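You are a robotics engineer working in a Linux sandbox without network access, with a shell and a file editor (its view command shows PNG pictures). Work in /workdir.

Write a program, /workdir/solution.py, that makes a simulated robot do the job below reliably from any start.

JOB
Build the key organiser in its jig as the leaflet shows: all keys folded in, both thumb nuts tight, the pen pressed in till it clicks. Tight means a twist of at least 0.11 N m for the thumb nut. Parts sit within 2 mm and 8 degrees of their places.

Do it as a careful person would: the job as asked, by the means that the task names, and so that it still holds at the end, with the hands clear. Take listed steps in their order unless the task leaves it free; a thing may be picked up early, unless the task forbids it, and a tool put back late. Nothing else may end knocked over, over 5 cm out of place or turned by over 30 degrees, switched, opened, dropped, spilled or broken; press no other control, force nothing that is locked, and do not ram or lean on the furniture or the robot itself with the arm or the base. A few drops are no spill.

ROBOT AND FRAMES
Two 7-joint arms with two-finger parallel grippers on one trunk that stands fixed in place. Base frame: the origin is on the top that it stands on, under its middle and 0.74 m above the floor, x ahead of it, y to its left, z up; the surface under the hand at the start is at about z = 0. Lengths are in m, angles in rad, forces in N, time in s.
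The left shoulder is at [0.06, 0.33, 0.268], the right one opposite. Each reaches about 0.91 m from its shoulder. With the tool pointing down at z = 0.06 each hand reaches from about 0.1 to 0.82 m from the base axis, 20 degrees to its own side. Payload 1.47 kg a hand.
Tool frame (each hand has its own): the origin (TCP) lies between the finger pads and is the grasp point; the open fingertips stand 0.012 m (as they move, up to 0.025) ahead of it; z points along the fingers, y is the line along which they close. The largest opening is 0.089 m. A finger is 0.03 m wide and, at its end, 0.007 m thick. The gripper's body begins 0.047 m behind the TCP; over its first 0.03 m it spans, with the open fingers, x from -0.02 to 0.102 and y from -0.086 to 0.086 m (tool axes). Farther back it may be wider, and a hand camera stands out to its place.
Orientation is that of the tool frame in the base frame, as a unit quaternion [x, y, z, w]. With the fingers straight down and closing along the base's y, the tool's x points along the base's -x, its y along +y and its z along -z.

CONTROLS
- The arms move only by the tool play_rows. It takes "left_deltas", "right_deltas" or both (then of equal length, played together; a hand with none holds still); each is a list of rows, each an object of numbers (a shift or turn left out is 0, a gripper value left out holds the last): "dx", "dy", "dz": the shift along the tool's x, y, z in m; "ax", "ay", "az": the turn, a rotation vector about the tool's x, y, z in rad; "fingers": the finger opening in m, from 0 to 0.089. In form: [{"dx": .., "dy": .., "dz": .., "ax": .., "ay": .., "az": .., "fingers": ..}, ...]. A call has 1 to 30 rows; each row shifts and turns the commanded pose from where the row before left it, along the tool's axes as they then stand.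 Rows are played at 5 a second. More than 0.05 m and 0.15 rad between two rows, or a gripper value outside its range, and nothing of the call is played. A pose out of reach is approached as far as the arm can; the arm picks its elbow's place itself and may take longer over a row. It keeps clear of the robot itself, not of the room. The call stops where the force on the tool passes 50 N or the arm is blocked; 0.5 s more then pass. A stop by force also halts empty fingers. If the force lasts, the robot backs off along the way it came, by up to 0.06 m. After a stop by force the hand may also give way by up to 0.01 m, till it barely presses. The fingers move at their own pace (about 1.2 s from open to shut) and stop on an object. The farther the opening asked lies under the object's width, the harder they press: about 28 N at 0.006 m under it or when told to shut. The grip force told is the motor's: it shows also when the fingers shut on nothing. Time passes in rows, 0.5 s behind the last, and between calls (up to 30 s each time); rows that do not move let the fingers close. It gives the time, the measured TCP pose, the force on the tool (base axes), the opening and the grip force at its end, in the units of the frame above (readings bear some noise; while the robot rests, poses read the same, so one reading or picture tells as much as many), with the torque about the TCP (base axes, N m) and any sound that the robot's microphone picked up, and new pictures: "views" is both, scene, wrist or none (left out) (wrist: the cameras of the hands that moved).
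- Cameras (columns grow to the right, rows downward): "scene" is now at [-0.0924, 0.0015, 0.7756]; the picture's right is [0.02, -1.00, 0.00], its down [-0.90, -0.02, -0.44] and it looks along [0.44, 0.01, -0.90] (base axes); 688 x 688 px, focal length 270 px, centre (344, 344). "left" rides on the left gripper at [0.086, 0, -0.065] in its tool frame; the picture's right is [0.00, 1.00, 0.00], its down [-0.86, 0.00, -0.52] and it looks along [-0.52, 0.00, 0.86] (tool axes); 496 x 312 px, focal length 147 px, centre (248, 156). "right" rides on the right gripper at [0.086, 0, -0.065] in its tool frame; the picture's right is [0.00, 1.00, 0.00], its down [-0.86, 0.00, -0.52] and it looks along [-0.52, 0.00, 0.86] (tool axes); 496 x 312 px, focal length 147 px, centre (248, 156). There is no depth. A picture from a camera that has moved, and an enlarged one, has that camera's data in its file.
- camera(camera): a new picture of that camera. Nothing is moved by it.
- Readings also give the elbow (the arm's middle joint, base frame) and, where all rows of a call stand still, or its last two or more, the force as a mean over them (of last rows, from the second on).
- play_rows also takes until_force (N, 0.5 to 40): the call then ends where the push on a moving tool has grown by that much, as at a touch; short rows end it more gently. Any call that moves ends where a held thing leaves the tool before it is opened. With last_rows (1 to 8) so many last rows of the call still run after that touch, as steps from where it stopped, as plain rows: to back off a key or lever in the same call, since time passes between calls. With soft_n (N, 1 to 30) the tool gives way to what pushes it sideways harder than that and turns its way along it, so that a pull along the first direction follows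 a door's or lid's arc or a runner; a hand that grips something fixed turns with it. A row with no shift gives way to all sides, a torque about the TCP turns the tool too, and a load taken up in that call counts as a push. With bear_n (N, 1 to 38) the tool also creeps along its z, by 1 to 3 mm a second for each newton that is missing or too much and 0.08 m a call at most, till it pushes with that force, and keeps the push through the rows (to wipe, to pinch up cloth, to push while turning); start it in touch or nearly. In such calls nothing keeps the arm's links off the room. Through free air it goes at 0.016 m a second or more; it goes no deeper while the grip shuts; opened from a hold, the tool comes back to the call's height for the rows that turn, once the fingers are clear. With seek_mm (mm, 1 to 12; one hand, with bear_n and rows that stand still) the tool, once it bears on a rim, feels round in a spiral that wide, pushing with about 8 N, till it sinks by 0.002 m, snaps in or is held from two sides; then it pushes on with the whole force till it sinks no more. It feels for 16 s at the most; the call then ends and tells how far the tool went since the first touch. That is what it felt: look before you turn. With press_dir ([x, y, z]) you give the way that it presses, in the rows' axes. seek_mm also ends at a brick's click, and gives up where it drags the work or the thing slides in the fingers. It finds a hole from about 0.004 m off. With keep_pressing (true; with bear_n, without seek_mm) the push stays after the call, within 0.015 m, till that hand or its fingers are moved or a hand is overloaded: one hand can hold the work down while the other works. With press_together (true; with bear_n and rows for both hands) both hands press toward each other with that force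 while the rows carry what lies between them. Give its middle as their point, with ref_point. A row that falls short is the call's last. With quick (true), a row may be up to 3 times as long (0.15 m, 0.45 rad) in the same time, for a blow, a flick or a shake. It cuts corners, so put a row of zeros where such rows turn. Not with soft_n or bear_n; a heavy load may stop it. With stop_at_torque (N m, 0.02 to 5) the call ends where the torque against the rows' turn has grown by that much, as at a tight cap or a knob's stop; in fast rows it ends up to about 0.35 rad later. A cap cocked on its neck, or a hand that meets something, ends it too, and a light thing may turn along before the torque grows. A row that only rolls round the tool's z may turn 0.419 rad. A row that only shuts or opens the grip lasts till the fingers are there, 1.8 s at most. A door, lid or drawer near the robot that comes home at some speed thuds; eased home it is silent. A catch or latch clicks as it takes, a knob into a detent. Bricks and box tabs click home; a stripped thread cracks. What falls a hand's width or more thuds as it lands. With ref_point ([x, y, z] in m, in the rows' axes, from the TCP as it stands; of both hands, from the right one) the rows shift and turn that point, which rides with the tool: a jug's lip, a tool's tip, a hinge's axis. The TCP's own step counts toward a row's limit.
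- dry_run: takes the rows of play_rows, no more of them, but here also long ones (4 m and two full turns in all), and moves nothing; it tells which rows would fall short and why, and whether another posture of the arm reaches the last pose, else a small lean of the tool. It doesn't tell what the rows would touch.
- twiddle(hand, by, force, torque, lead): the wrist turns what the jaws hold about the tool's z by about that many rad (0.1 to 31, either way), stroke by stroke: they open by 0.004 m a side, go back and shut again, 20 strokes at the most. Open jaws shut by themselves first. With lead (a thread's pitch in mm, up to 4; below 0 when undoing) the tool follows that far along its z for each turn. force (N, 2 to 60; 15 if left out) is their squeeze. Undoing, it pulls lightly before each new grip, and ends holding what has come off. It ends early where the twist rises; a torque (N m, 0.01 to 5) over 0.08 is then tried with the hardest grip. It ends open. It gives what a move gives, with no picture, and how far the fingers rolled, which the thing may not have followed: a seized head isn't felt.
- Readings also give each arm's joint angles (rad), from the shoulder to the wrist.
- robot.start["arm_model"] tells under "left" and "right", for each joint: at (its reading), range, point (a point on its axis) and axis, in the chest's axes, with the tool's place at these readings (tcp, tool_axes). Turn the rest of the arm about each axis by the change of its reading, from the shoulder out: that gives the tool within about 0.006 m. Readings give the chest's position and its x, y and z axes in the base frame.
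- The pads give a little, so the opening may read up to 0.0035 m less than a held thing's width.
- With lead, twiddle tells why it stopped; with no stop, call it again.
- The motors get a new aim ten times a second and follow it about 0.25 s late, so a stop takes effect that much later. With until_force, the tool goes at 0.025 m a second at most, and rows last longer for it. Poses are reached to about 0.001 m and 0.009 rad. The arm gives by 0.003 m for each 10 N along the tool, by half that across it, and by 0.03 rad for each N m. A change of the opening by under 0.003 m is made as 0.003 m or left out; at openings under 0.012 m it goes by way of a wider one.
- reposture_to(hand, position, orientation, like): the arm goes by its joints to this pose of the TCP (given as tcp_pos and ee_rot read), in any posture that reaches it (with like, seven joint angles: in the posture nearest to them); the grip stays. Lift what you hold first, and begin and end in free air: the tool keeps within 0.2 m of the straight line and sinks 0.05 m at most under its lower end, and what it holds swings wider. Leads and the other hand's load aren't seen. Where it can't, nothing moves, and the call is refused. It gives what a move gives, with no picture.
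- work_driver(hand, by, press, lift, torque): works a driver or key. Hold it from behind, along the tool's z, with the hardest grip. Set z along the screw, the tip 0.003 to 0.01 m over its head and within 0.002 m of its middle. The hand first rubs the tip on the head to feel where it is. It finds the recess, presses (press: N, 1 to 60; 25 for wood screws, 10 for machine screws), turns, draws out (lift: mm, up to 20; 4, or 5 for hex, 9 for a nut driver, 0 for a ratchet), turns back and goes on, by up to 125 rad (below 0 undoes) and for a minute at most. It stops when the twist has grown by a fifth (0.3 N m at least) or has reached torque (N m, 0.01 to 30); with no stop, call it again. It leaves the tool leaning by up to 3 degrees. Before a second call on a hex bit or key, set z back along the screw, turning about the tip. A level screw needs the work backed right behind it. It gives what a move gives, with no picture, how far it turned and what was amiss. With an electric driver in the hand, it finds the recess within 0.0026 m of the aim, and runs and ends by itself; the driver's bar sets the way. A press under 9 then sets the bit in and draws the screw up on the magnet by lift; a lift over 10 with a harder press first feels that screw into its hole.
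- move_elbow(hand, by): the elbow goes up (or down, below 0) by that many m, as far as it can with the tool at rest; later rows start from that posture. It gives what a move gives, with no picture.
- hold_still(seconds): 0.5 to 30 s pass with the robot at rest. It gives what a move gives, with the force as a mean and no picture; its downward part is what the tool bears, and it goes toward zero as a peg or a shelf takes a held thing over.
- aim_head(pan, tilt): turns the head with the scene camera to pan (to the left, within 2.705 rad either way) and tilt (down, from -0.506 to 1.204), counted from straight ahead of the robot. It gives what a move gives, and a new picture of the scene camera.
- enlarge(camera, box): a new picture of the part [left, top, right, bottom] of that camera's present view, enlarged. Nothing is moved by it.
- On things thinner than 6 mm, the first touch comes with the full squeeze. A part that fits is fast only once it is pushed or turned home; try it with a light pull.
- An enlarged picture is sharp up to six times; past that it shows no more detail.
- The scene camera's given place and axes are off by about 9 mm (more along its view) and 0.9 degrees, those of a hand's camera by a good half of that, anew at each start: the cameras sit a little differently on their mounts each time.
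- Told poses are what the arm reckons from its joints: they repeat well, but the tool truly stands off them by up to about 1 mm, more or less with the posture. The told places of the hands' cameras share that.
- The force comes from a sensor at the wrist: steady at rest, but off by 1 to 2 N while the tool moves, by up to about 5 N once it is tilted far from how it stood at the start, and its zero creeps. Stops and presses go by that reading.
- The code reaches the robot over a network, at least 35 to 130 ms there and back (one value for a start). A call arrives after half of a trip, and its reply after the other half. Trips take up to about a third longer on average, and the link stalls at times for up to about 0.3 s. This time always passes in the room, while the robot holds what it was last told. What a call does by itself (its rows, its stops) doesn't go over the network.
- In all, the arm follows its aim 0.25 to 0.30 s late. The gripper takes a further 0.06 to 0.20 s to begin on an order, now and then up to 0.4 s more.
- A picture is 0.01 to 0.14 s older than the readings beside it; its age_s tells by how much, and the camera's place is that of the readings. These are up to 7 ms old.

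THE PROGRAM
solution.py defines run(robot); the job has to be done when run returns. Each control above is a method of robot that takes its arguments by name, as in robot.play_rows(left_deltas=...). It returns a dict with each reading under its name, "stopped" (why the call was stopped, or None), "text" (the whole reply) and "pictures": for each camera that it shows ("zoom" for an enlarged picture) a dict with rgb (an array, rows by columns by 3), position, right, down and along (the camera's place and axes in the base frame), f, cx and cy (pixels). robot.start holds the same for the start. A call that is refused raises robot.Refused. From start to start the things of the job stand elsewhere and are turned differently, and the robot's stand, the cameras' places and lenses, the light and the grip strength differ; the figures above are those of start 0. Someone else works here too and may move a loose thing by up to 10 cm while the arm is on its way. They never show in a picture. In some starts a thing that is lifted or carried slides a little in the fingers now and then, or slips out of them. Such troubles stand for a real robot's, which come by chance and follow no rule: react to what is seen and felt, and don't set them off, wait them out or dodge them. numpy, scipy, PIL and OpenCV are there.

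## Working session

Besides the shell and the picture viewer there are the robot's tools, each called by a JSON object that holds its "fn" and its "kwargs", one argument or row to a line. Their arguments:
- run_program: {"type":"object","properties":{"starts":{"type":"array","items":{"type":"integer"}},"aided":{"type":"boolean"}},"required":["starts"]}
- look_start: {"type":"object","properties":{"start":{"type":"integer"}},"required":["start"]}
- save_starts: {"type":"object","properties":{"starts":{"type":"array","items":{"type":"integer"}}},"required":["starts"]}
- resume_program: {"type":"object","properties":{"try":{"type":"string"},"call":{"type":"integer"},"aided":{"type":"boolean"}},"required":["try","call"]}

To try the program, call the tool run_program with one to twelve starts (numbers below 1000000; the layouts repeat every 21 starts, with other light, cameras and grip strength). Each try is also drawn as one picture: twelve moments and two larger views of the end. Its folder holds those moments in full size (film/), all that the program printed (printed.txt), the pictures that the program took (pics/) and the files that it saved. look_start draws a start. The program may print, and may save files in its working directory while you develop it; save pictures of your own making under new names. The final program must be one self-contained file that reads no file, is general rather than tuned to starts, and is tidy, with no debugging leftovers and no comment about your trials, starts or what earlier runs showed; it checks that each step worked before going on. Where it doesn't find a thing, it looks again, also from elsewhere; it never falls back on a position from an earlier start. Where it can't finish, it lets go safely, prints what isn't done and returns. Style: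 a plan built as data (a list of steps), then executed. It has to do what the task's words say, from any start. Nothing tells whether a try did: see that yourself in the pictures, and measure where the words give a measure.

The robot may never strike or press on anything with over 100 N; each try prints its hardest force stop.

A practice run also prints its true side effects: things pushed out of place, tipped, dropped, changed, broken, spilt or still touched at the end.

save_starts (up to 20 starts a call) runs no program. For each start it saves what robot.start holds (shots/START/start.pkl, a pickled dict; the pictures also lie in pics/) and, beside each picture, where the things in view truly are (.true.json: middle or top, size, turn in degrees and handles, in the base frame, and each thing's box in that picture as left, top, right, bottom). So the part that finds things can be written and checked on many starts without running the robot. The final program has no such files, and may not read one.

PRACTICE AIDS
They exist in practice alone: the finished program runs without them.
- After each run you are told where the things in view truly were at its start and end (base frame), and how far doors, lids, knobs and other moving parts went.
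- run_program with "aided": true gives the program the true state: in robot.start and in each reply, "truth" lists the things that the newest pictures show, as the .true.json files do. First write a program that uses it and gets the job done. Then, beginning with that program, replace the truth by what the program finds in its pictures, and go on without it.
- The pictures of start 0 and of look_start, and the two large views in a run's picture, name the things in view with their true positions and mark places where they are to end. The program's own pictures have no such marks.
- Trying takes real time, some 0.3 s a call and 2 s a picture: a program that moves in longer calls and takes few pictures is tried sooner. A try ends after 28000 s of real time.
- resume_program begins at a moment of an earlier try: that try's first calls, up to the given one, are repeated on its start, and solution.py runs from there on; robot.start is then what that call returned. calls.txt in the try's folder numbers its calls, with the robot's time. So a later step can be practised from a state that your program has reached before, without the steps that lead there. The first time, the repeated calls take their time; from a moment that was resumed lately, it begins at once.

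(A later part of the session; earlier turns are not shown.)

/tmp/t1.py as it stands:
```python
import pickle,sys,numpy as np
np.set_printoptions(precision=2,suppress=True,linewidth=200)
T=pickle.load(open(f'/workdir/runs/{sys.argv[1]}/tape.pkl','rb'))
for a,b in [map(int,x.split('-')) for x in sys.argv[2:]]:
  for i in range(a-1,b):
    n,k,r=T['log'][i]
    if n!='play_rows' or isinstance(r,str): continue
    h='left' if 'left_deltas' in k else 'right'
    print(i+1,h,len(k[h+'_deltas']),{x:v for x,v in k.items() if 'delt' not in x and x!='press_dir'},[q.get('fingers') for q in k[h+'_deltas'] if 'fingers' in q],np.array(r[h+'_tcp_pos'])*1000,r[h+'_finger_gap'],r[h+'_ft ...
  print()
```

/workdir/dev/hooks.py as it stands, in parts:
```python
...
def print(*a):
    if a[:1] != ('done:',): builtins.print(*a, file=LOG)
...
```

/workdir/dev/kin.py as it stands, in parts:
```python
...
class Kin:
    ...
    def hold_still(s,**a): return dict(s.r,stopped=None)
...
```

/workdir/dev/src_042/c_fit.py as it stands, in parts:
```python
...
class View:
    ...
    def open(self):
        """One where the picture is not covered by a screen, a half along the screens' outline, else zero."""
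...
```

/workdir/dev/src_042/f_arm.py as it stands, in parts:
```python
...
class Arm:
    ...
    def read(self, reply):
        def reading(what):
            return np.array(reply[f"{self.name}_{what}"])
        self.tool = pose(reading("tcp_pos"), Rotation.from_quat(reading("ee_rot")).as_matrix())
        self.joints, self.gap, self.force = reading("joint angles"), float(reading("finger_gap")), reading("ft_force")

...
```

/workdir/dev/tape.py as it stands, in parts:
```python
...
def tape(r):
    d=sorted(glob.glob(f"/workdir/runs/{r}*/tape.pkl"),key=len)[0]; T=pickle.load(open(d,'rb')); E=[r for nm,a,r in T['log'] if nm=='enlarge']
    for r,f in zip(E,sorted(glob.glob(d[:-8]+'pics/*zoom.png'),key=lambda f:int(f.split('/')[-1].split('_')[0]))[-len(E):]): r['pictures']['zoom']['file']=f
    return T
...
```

```bash
cd /workdir; cat dev/probe.py; sed -n 298,310p runs/046_start1/calls.txt; python3 /tmp/t1.py 046_start1 300-310 151-158; python3 /tmp/t1.py 046_start11 484-491 512-520;  sed -n 512,520p runs/046_start11/calls.txt
```

```text
import sys,glob,pickle,zlib
# python3 dev/probe.py probe.py RUN : src + probe, with START (arm model, pictures) of that run for resume_program
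text=''.join(open(f).read() for f in sorted(glob.glob('/workdir/src/*.py')))
T=pickle.load(open(f'/workdir/runs/{sys.argv[2]}/tape.pkl','rb')); s={k:T['start'][k] for k in ('arm_model','pictures','chest position','chest axes')}
text+=f'\nimport pickle,zlib\nSTART=pickle.loads(zlib.decompress({zlib.compress(pickle.dumps(s))!r}))\nfor _p in START["pictures"].values(): _p["rgb"]=np.zeros(_p["rgb"],"u1")\nnp.set_printoptions(precision=2,suppress=True)\n'+open(sys.argv[1]).read()
open('/workdir/solution.py','w').write(text)
298 465.6 s enlarge
299 465.6 s enlarge
300 466.6 s play_rows
301 471.6 s play_rows
302 474.4 s play_rows
303 476.1 s play_rows
304 477.9 s play_rows
305 478.9 s play_rows
306 479.9 s play_rows
307 481.4 s reposture_to
308 482.8 s reposture_to
309 483.9 s hold_still
310 484.1 s enlarge
300 right 2 {} [] [379.8 122.5  97.2] 0.0384 [-0.4, 0.6, 0.2] [-0.08, -0.06, -0.02] None
301 right 1 {} [0.03900000000000001] [379.5 122.6  96.7] 0.0384 [-0.4, 0.5, 0.4] [-0.07, -0.07, -0.02] None
302 right 11 {'until_force': 6} [] [375.9 128.6  46.2] 0.0384 [-0.5, 0.6, 0.7] [-0.11, -0.09, -0.02] None
303 right 5 {'until_force': 3} [] [374.8 131.7  35.3] 0.0384 [-0.8, 0.3, 1.0] [-0.1, -0.06, -0.02] stopped in row 5 (right hand): the force on the tool changed by as muc
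304 right 3 {'bear_n': 4} [0.0] [374.5 130.4  36. ] 0.026 [-2.1, -1.4, 4.3] [-0.22, -0.03, -0.04] None
305 right 2 {} [] [374.6 130.8  46.9] 0.026 [-0.6, 0.6, 0.3] [-0.09, -0.09, -0.03] None
306 right 2 {} [] [374.  130.4  98. ] 0.026 [-0.8, 0.5, 0.3] [-0.08, -0.13, -0.03] None

151 right 2 {} [] [325.2  84.   92.5] 0.0653 [0.1, 0.4, 0.2] [-0.06, 0.02, -0.01] None
152 right 1 {} [0.064] [323.6  85.   92. ] 0.0653 [0.0, 0.6, 0.1] [-0.08, 0.0, 0.0] None
153 right 11 {'until_force': 6} [] [323.9  84.2  40.8] 0.0653 [-0.1, 0.6, 0.1] [-0.09, -0.02, 0.0] None
154 right 5 {'until_force': 3} [] [324.9  85.2  29.3] 0.0588 [0.0, 0.4, 2.9] [-0.1, 0.02, -0.02] stopped in row 5 (right hand): the force on the tool changed by as muc
155 right 1 {} [0.0] [324.4  84.5  32.1] 0.0396 [-3.0, -3.4, 10.8] [-0.24, 0.08, -0.07] None
156 right 3 {} [] [323.7  84.5  39.1] 0.0396 [-0.2, 0.6, -2.3] [0.0, 0.03, 0.0] None
157 right 2 {} [] [323.6  84.7  90.7] 0.0283 [0.2, 0.6, 0.1] [-0.09, 0.03, 0.0] stopped in row 2 (right hand): the held thing left the tool; the comma

484 left 2 {} [] [265.7 257.  100.2] 0.0389 [-0.2, -0.3, -0.2] [0.05, -0.02, -0.02] None
485 left 1 {} [0.03900000000000001] [263.1 257.7  98.8] 0.0389 [0.0, -0.1, -0.2] [0.04, 0.01, 0.0] None
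486 left 11 {'until_force': 6} [] [258.9 268.9  46.4] 0.0389 [-0.2, -0.3, -0.1] [0.06, -0.01, -0.02] None
487 left 6 {'until_force': 3} [] [258.6 273.5  36.7] 0.0389 [0.1, -0.2, 0.4] [0.04, 0.02, 0.01] stopped in row 6 (left hand): the force on the tool changed by as much
488 left 3 {'bear_n': 4} [0.0] [258.7 272.9  37.3] 0.0259 [-0.5, -0.7, 6.3] [0.05, 0.0, -0.01] None
489 left 2 {} [] [258.3 273.5  47.6] 0.0259 [0.1, -0.4, -0.2] [0.08, 0.02, 0.0] None
490 left 2 {} [] [257.8 273.7  99.8] 0.0 [-0.1, -0.1, -0.2] [0.03, -0.01, 0.0] stopped in row 2 (left hand): the held thing left the tool; the comman

512 left 2 {} [] [259.3 256.3  98.9] 0.0389 [0.0, -0.3, -0.2] [0.06, 0.02, 0.01] None
513 left 1 {} [0.03900000000000001] [259.2 257.6  98.8] 0.0389 [0.1, -0.1, -0.3] [0.05, 0.02, 0.02] None
514 left 11 {'until_force': 6} [] [255.8 269.3  46.7] 0.0389 [0.2, -0.1, -0.1] [0.04, 0.03, 0.02] None
515 left 5 {'until_force': 3} [] [253.8 274.2  36.3] 0.0389 [-0.1, 0.2, 0.8] [0.08, 0.02, 0.04] stopped in row 5 (left hand): the force on the tool changed by as much
516 left 3 {'bear_n': 4} [0.0] [254.4 273.4  37.3] 0.0259 [-0.9, 0.9, 3.9] [0.06, 0.03, -0.02] None
517 left 2 {} [] [254.  273.8  48.7] 0.0259 [0.3, -0.2, -0.5] [0.06, 0.04, 0.02] None
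518 left 2 {} [] [253.3 274.4  99.5] 0.0259 [0.3, -0.3, -0.6] [0.09, 0.05, 0.02] None

512 756.3 s enlarge
513 756.4 s enlarge
514 758.2 s reposture_to
515 760.7 s reposture_to
516 761.7 s hold_still
517 761.8 s enlarge
518 761.9 s enlarge
519 768.6 s reposture_to
520 768.7 s dry_run
```

```bash
cd /workdir; cat > /tmp/p1.py <<'E'
def run(robot):
    from PIL import Image
    ims=[]
    for k in range(3):
        ims.append(robot.camera(camera='right')['pictures']['right']['rgb'])
        r=robot.hold_still(seconds=1.5); print(r['right_finger_gap'], [t for t in r.get('truth',[]) if 'liner' in t['name']])
    Image.fromarray(np.hstack(ims)).save('probe.png')
E
python3 dev/probe.py /tmp/p1.py 046_start1
```

```text
(no output)
```

{"fn": "resume_program", "kwargs": {
  "try": "046_start1",
  "call": 306,
  "aided": true
}}

```text
start 1: the program ran to its end; ended at 486 s after 6 calls; force stops 0; side effects: keykit liner is still touched; picture: runs/047_start1/film.png
truly, at the start (base frame, m): key jig middle [0.39, -0.212, 0.009], turned -97.0 degrees; post scale middle [0.354, 0.142, 0.023], turned 146.0 degrees; brass door key middle [0.325, 0.081, 0.017], turned -101.0 degrees; brass door key middle [0.28, 0.09, 0.017], turned -101.0 degrees; steel door key middle [0.32, -0.423, 0.017], turned -88.0 degrees; steel door key middle [0.275, -0.424, 0.017], turned -88.0 degrees; liner plate middle [0.368, 0.044, 0.017], turned -101.0 degrees; spacer ring middle [0.31, 0.007, 0.018], turned -101.0 degrees; spacer ring middle [0.266, 0.015, 0.018], turned -101.0 degrees; pen scale middle [0.42, -0.448, 0.02], turned -88.0 degrees; thumb nut middle [0.254, -0.372, 0.014], turned -93.0 degrees; mini pen middle [0.254, -0.555, 0.003], turned 0.0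 degrees; key organiser leaflet middle [0.586, -0.209, 0.133], turned -91.0 degrees; key organiser parts board middle [0.349, 0.048, 0.009], turned -101.0 degrees
truly, at the end (base frame, m): key jig middle [0.39, -0.212, 0.009], turned -97.0 degrees; post scale middle [0.39, -0.212, 0.029], turned 83.0 degrees; brass door key middle [0.386, -0.242, 0.021], turned 83.0 degrees; brass door key middle [0.394, -0.18, 0.021], turned -96.0 degrees; steel door key middle [0.32, -0.423, 0.017], turned -88.0 degrees; steel door key middle [0.275, -0.424, 0.017], turned -88.0 degrees; liner plate middle [0.384, 0.117, 0.071], turned -58.0 degrees; spacer ring middle [0.357, 0.06, 0.017], turned -30.0 degrees; spacer ring middle [0.316, 0.069, 0.015], turned 108.0 degrees; pen scale middle [0.42, -0.448, 0.02], turned -88.0 degrees; thumb nut middle [0.254, -0.372, 0.014], turned -93.0 degrees; key organiser parts board middle [0.361, 0.07, 0.009], turned -60.0 degrees; key organiser leaflet middle [0.586, -0.209, 0.133], turned -91.0 degrees
0.026 [{'name': 'liner plate', 'centre': [0.384, 0.117, 0.071], 'size': [0.12, 0.026, 0.002], 'yaw': -58.0, 'tilt': 0, 'foot_top_z': [0.07, 0.072]}]
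0.026 [{'name': 'liner plate', 'centre': [0.384, 0.117, 0.071], 'size': [0.12, 0.026, 0.002], 'yaw': -58.0, 'tilt': 0, 'foot_top_z': [0.07, 0.072]}]
0.026 [{'name': 'liner plate', 'centre': [0.384, 0.117, 0.071], 'size': [0.12, 0.026, 0.002], 'yaw': -58.0, 'tilt': 0, 'foot_top_z': [0.07, 0.072]}]
```

```bash
cd /workdir; export OMP_NUM_THREADS=1; cat > /tmp/s4.py <<'E'
exec(open('/workdir/dev/kin.py').read())
T=tape('046_start11')
for i in list(range(149,162))+list(range(171,200)):
    nm,a,r=T['log'][i]
    if nm in('enlarge','dry_run','hold_still'): continue
    h=a.get('hand') or ('left' if 'left_deltas' in a else 'right')
    print(i+1,nm,h,np.round(a.get('position',[]),2),np.round(a.get('like',[]),1),'REFUSED' if isinstance(r,str) else (np.round(r[h+'_tcp_pos'],2),np.round(r[h+'_joint angles'],1),r[h+'_finger_gap'],r['stopped']))
E
python3 /tmp/s4.py | cut -c1-260
```

```text
150 play_rows left [] [] (array([0.2 , 0.26, 0.04]), array([ 0. , -0.4, -0.3,  3.1,  0.6,  0.9, -2.6]), 0.0219, None)
151 play_rows left [] [] (array([0.2 , 0.26, 0.05]), array([ 0. , -0.5, -0.2,  3.1,  0.5,  0.9, -2.6]), 0.0219, None)
152 play_rows left [] [] (array([0.2 , 0.26, 0.1 ]), array([-0.1, -0.7, -0.2,  3.1,  0.4,  1.2, -2.4]), 0.0219, None)
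153 reposture_to left [0.32 0.03 0.2 ] [ 0.4 -0.3  0.   2.9  1.8  1.   0.3] REFUSED
154 reposture_to left [0.31 0.02 0.2 ] [ 0.7 -0.5  0.   3.   2.4  0.7  0.7] REFUSED
155 reposture_to left [0.24 0.03 0.2 ] [ 0.5 -0.5  0.   3.   1.7  1.1  0.9] REFUSED
156 reposture_to left [0.32 0.03 0.2 ] [0.2 0.1 0.  2.6 1.5 1.5 1.8] REFUSED
157 reposture_to left [0.24 0.03 0.2 ] [ 0.3 -0.2  0.   2.9  1.5  1.5  1.7] REFUSED
158 reposture_to left [0.24 0.03 0.2 ] [0.2 0.  0.  2.8 1.5 1.7 2.1] REFUSED
159 reposture_to left [0.32 0.03 0.2 ] [0.2 0.2 0.  2.6 1.5 1.7 2.2] REFUSED
160 reposture_to left [0.32 0.03 0.2 ] [ 0.3  0.1  0.   2.9  2.1  1.7 -2.3] (array([0.32, 0.03, 0.2 ]), array([ 0.3,  0.1, -0. ,  2.9,  2.1,  1.8, -2.3]), 0.0219, None)
161 reposture_to right [ 0.28 -0.1   0.15] [-0.1  0.4  0.   2.9  1.6  1.8  0.6] (array([ 0.28, -0.1 ,  0.15]), array([-0.1,  0.4,  0. ,  2.9,  1.6,  1.8,  0.6]), 0.0645, None)
162 play_rows right [] [] (array([ 0.28, -0.1 ,  0.15]), array([-0.1,  0.4,  0. ,  2.9,  1.6,  1.8,  0.6]), 0.0208, None)
172 play_rows left [] [] (array([0.32, 0.03, 0.2 ]), array([ 0.3,  0.1, -0. ,  2.9,  2.1,  1.8, -2.3]), 0.0348, None)
173 play_rows left [] [] (array([0.31, 0.1 , 0.19]), array([ 0.1,  0.2, -0.2,  2.9,  1.7,  1.8, -2.4]), 0.0348, None)
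174 play_rows right [] [] (array([ 0.29, -0.05,  0.17]), array([-0. ,  0.3,  0.1,  2.9,  1.9,  1.8,  0.7]), 0.0081, None)
175 play_rows right [] [] (array([ 0.29, -0.05,  0.19]), array([-0. ,  0.1,  0.2,  3. ,  1.9,  1.8,  0.8]), 0.0081, None)
176 reposture_to left [0.27 0.41 0.33] [-0.3 -0.9  0.   2.4 -0.   1.6 -1.1] (array([0.27, 0.41, 0.33]), array([-0.4, -0.9,  0. ,  2.4,  0. ,  1.6, -1.1]), 0.0348, None)
177 reposture_to right [0.27 0.01 0.16] [ 0.   0.2  1.   2.1 -0.   1.3 -2.3] REFUSED
178 reposture_to right [0.27 0.01 0.16] [ 0.   0.2  1.   2.1 -0.   1.3 -2.3] REFUSED
179 reposture_to right [ 0.2  -0.03  0.21] [ 0.2 -0.3  0.1  3.   1.7  1.6  0.9] (array([ 0.2 , -0.03,  0.21]), array([ 0.1, -0.3,  0.1,  3. ,  1.7,  1.6,  0.9]), 0.0081, None)
180 reposture_to right [ 0.17 -0.12  0.11] [ 0.9 -0.4  0.   2.8  0.2  1.   0.2] (array([ 0.17, -0.12,  0.11]), array([ 0.9, -0.4,  0. ,  2.8,  0.3,  1. ,  0.2]), 0.0081, None)
181 reposture_to right [ 0.21 -0.07  0.09] [ 1.1 -0.3  0.   2.8 -0.   0.7  0. ] (array([ 0.21, -0.07,  0.09]), array([ 1. , -0.3,  0. ,  2.8,  0. ,  0.7,  0. ]), 0.0081, None)
183 play_rows right [] [] (array([ 0.21, -0.07,  0.03]), array([ 1. , -0.1,  0. ,  2.9,  0. ,  0.4,  0. ]), 0.0081, None)
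184 play_rows right [] [] (array([ 0.21, -0.07,  0.03]), array([ 1. , -0.1,  0. ,  2.9,  0. ,  0.4,  0. ]), 0.0, "stopped in row 3 (right hand): the force on the tool changed by as much as was asked; the commanded pose now lies on the row's line, as far along 
185 play_rows right [] [] (array([ 0.21, -0.07,  0.09]), array([ 1. , -0.3,  0. ,  2.8,  0. ,  0.7, -0. ]), 0.0, None)
186 reposture_to right [ 0.2  -0.07  0.24] [ 1.1 -0.6  0.   2.6 -0.   1.2  0. ] (array([ 0.2 , -0.07,  0.24]), array([ 1. , -0.6,  0. ,  2.6,  0. ,  1.2,  0. ]), 0.0, None)
190 reposture_to right [ 0.45 -0.23  0.25] [ 0.3 -0.2  0.   2.2 -0.   1.2 -0. ] (array([ 0.45, -0.23,  0.25]), array([ 0.3, -0.2,  0. ,  2.2,  0. ,  1.2,  0. ]), 0.0, None)
191 reposture_to left [ 0.19 -0.09  0.24] [ 1.3 -0.1  0.   2.1 -0.   1.1 -0.8] (array([ 0.2 , -0.09,  0.24]), array([ 1.2, -0.1,  0. ,  2.1,  0. ,  1.1, -0.8]), 0.0348, None)
195 reposture_to left [0.45 0.23 0.25] [ 0.3 -0.2  0.   2.2 -0.   1.2 -1.1] (array([0.45, 0.23, 0.25]), array([ 0.3, -0.2, -0. ,  2.2, -0. ,  1.2, -1.1]), 0.0348, None)
196 reposture_to right [0.29 0.06 0.2 ] [ 1.  -0.   0.   2.1  0.   1.   0.9] (array([0.29, 0.06, 0.2 ]), array([ 0.9, -0. ,  0.2,  2.1,  0. ,  1. ,  0.9]), 0.0, None)
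197 reposture_to right [0.18 0.31 0.09] [ 1.4  0.8  0.   1.4 -0.   1.   1.4] REFUSED
198 reposture_to right [ 0.45 -0.23  0.25] [ 0.3 -0.2  0.   2.2 -0.   1.2  1.1] (array([ 0.45, -0.23,  0.25]), array([ 0.2, -0.2,  0. ,  2.2,  0. ,  1.2,  1.1]), 0.0, None)
199 reposture_to left [0.18 0.26 0.1 ] [ 1.  -0.5  0.   2.9 -0.3  1.3 -0.4] (array([0.18, 0.26, 0.1 ]), array([ 1. , -0.5,  0. ,  3. , -0.3,  1.3, -0.4]), 0.0348, None)
```

```bash
cd /workdir; grep -c "refused:" runs/0{2[5-9],3?,4?}_start*/log.txt | grep -v ":0" | tr '\n' ' '; echo; cat runs/0{3?,4?}_start*/printed.txt | grep -v "^done\|^END\|NOT DONE\|^ *$" | sed 's/[0-9.]\+/N/g' | cut -c1-100 | sort | uniq -c | sort -rn | head -30
```

```text
runs/025_start5/log.txt:2 runs/026_start11/log.txt:1 runs/026_start5/log.txt:2 runs/028_start1/log.txt:11 runs/028_start11/log.txt:7 runs/029_start23/log.txt:4 runs/029_start26/log.txt:2 runs/030_start32/log.txt:1 runs/039_start2/log.txt:6 runs/039_start5/log.txt:2 runs/039_start53/log.txt:1 runs/041_start5/log.txt:2 runs/041_start53/log.txt:1 runs/046_start1/log.txt:1 runs/046_start11/log.txt:12 
     13 the fingers met something on their way to the liner
      8 roll N deg nut yaw N z N twist z N gap N
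      6 the post scale caught on the pocket's rim
      5   undo [(N, -N), (N, -N), (N, -N)] -N
      3 twiddle N N {'lead': N} -> N [N, -N, N] ['time_s: N', 'fingers rolled: N', 'strokes: N', 'stopped: t
      3 twiddle N N {'lead': N} -> -N [N, -N, N] ['time_s: N', 'fingers rolled: N', 'strokes: N', 'stopped: 
      3 the left hand did not get to its goal: None
      3 the brass key slipped out of the fingers
      3 roll N nut N {'key ji': N, 'pen sc': N} ([-N, N, N], [N, N, N], None)
      3 N [{'name': 'liner plate', 'centre': [N, N, N], 'size': [N, N, N], 'yaw': -N, 'tilt': N, 'foot_top_z
      2 the steel key does not sit in the fingers as it should
      2 the right hand did not get to its goal: None
      2 the fingers did not close on the thumb nut as they should
      2 the fingers did not close on the post scale as they should
      2 the fingers did not close on the pen as they should
      2 reposture_to was refused: it found no way there; nothing moved
      2 no clear way for the left arm
      1 {'name': 'thumb nut', 'centre': [N, -N, N], 'size': [N, N, N], 'yaw': N, 'tilt': N, 'foot_top_z': [N
      1 undo [(-N, -N), (-N, -N), (-N, -N), (-N, -N), (-N, -N), (-N, N), (-N, -N), (-N, -N), (-N, -N), (-N, 
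      1 twiddle N N {} -> N [N, -N, N] ['time_s: N', 'fingers rolled: N', 'strokes: N', 'stopped: the twist 
      1 twiddle N N {'lead': N} -> N [N, -N, N] ['time_s: N', 'fingers rolled: N', 'strokes: N']
      1 the thumb nut slipped out of the fingers
      1 the steel key slipped out of the fingers
      1 the post scale slipped out of the fingers
      1 the pen does not lie as it should
      1 the liner slipped out of the fingers
      1 the left hand did not get to its goal: stopped in row N (left hand): the force on the tool passed it
      1 the fingers did not close on the liner as they should
      1 shut nut yaw N z N twist z N gap N
      1 shut nut N {'key ji': N, 'pen sc': N} ([-N, N, N], [N, N, -N], None)
```

```bash
cd /workdir; for s in 8 20; do echo == $s; cat runs/046_start$s/log.txt | cut -c1-130 | grep -v " jig True\| lies True\| seated True\|twiddle\|says\|it sank\|lowered\|held \[\|bore" | grep -A7 "INJECT\|slipped\|^the "; done
```

```text
== 8
 #51 INJECT drop post scale
the post scale slipped out of the fingers
 #61 stock ['spacer  2.49 [329, 232, 19] t0', 'liner 2.49 [380, 280, 18] t4', 'spacer  2.47 [284, 232, 19] t0', 'post sc 2.42 [318
 #64 over left pass cost 4.1 w26 lean46 floor [ 0.83 -0.14 -0.02  2.64 -0.67  1.26  0.76]
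 #73 confirm left post sc 2.63 [316, 312, 16] t143 148 err [-2.37  2.63 -4.93] t136 y-32.0
 #77 closed gap 26.4 bite 6.1 grip-plan [-0.85  0.07  1.7 ]
 #95 closed gap 26.0 bite 2.5 grip-plan [ 0.1  -0.04 -0.35]
 #98 handed over
STEP 1
--
 #401 INJECT drop thumb nut
the thumb nut slipped out of the fingers
 #412 stock ['thumb n 2.48 [298, -313, 14] t0', 'pen 2.55 [340, -259, 14] t0', 'thumb n 2.25 [444, -96, 6] t180']
 #415 over left lay cost 13.2 w20 lean50 floor [ 1.22  0.6  -0.03  1.74 -0.94  1.19  2.27]
 #422 confirm left thumb n 2.62 [444, -96, 6] t180 -180 err [-1.14  0.42  0.31] t180 y104.0
 #426 closed gap 19.2 bite 2.8 grip-plan [-0.44  0.02  0.99]
 #436 laid thumb n 2.62 [341, -40, 11] t105
 #439 over left lay cost 6.7 w20 lean25 floor [ 1.04  0.21  0.1   2.21 -0.61  0.87 -1.04]
 #445 confirm left thumb n 2.90 [341, -38, 10] t90 32 err [-0.54 -0.27  0.41] t90 y122.0
== 20
 #51 INJECT drop post scale
the post scale slipped out of the fingers
 #60 stock ['liner 2.31 [327, 321, 16] t17', 'spacer  2.26 [266, 194, 19] t0', 'spacer  2.26 [222, 200, 19] t0', 'brass k 2.09 [23
 #62 over left fit cost 1.4 w5 lean0  [ 0.01 -0.31 -0.02  2.8  -0.01  0.65 -1.37]
 #75 confirm left post sc 2.45 [332, 301, 24] t0 42 err [0.13 0.33 0.19] t0 y42.0
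 #79 closed gap 4.4 bite 10.5 grip-plan [-0.32  0.02  0.  ]
STEP 1
 #106 over right fit cost 0.1 w22 lean0  [ 1.28  0.73  0.03  1.39 -0.02  1.02 -0.14]
 #113 confirm right brass k 2.49 [231, 274, 18] t0 -97 err [ 0.08 -0.04  0.97] t0 y-97.0
--
the liner is not where it was seen
 #188 stock ['spacer  2.34 [266, 194, 19] t0', 'spacer  2.33 [222, 200, 19] t0']
 #196 stock ['spacer  2.31 [222, 199, 19] t0', 'spacer  2.27 [266, 194, 19] t0', 'liner 2.18 [300, 392, 3] t6']
 #198 over left fit cost 2.3 w26 lean17 floor [-0.41 -0.52 -0.02  2.92  0.32  0.93  0.45]
 #207 confirm left liner 2.81 [299, 392, 1] t0 62 err [ 0.33 -0.71  0.06] t180 y62.0
 #209 over left fit cost 3.0 w26 lean26 floor [-0.43 -0.19 -0.07  2.63  0.26  1.09  0.42]
 #217 confirm left liner 2.56 [299, 393, 1] t0 62 err [ 0.42 -0.29 -0.05] t180 y62.0
 #221 closed gap 26.0 bite 1.5 grip-plan [-0.51 -0.01  2.11]
--
 #393 INJECT drop pen scale
the pen scale slipped out of the fingers
 #402 stock ['pen sca 2.41 [362, -257, 12] t0', 'pen 2.34 [363, -415, 4] t90', 'thumb n 1.92 [320, -215, 11] t19', 'thumb n 1.80 [
 #404 over right fit cost 0.2 w26 lean0 floor [ 0.26 -0.27  0.02  2.76  0.01  0.65  2.  ]
 #413 confirm right pen sca 2.98 [363, -257, 16] t23 81 err [0.86 0.05 0.4 ] t20 y-99.0
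 #416 over left fit cost 1.3 w26 lean23 floor [ 1.19  0.57  0.01  1.71 -0.55  0.73 -0.15]
 #425 confirm left pen sca 2.92 [363, -257, 18] t25 81 err [1.25 0.47 1.54] t20 y-99.0
  #429 play_rows stopped: stopped in row 1 (left hand): the held thing left the tool; the commanded pose is now the measured one
the fingers did not close on the pen scale as they should
 #441 stock ['pen sca 2.51 [385, -258, 18] t8', 'pen 2.32 [362, -416, 4] t90', 'thumb n 1.80 [257, -400, 9] t56', 'thumb n 1.99 [3
 #443 over right fit cost -0.0 w26 lean8  [ 0.29 -0.17  0.02  2.64 -0.19  0.74 -1.02]
 #451 confirm right pen sca 3.23 [385, -260, 17] t8 84 err [-0.18  0.21 -0.13] t8 y-96.0
 #455 closed gap 26.0 bite 6.5 grip-plan [-0.17  0.02 -0.17]
STEP 11
 #479 over left fit cost 0.2 w20 lean18 floor [ 1.11  0.4  -0.04  2.    0.37  0.5  -0.87]
 #486 confirm left thumb n 3.05 [319, -217, 11] t20 91 err [0.36 0.24 3.04] t20 y-149.0
--
 #604 INJECT drop pen
the pen slipped out of the fingers
 #613 stock ['pen 2.62 [349, -348, 15] t103']
 #615 over right lay cost 8.9 w14 lean22 floor [-0.04 -0.01 -0.01  2.42 -0.02  1.11 -0.04]
 #622 confirm right pen 3.18 [348, -348, 14] t112 2 err [ 0.5   1.   -0.09] t107 y3.0
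 #626 closed gap 13.6 bite 3.4 grip-plan [0.19 0.09 2.11]
 #637 laid pen 3.18 [340, -59, 13] t72
 #640 over right lay cost 6.7 w16 lean0  [ 0.77 -0.   -0.04  2.48  0.    0.67  0.99]
 #646 confirm right pen 3.23 [343, -57, 3] t90 82 err [-0.33  1.33 -0.04] t90 y82.0
```

```bash
cd /workdir; wc -l src/*.py; ls dev; ls runs | tail -20; cat dev/build.py
```

```text
   263 src/a_geom.py
   102 src/b_parts.py
   323 src/c_fit.py
   287 src/d_kinds.py
    89 src/e_chain.py
   178 src/f_arm.py
   184 src/g_motion.py
   336 src/h_scene.py
   215 src/i_holds.py
   435 src/j_job.py
  2412 total
all.py
ba.py
build.py
chk.py
data.py
det.py
final_031.py
final_037.py
final_042.py
hooks.py
inject.py
inject2.py
inject3.py
kin.py
lg
lib0.py
m1.py
m2.py
m3.py
meas.py
mk_held.py
mont.py
p_base.py
p_floor.py
p_survey.py
pics_at.py
probe.py
rect0.py
replay.py
short.py
src_037
src_042
sub.py
t_all.py
t_conf.py
t_held.py
t_jig.py
t_low.py
t_pass.py
t_pen.py
t_seat.py
tape.py
tr
041_start5
041_start53
041_start7
041_start9
042_start58
042_start59
042_start60
042_start61
042_start62
042_start63
042_start74
044_start62
045_start62
046_start1
046_start11
046_start13
046_start20
046_start4
046_start8
047_start1
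import sys,glob,pickle,zlib
# python3 dev/build.py [hooks.py ...] [RUN_startS:STEP] : concatenates src into solution.py; RUN:STEP embeds the state for resume_program
files=sorted(glob.glob('/workdir/src/*.py'))
text=''.join(open(f).read() for f in files)
for extra in sys.argv[1:]:
    if extra.startswith('FRESH='):
        st=pickle.load(open(f'/workdir/shots/{extra[6:]}/start.pkl','rb')); st.pop('truth',None)
        st['pictures']={k:dict(p,rgb=p['rgb'].shape) for k,p in st['pictures'].items()}
        text+=f'\nRESUME = {zlib.compress(pickle.dumps((st,None)))!r}\n'
    elif ':' in extra:
        run,step=extra.split(':'); T=pickle.load(open(f'/workdir/runs/{run}/tape.pkl','rb'))
        st=[s for s in T['states'] if s['step']==int(step)][0]
        text+=f'\nRESUME = {zlib.compress(pickle.dumps((T["start"],st)))!r}\n'; print('resume',run,'call',st['call'])
    else: text+='\n\n'+open(extra).read()
open('/workdir/solution.py','w').write(text)
compile(text,'solution.py','exec'); print(len(text.splitlines()),'lines')
```

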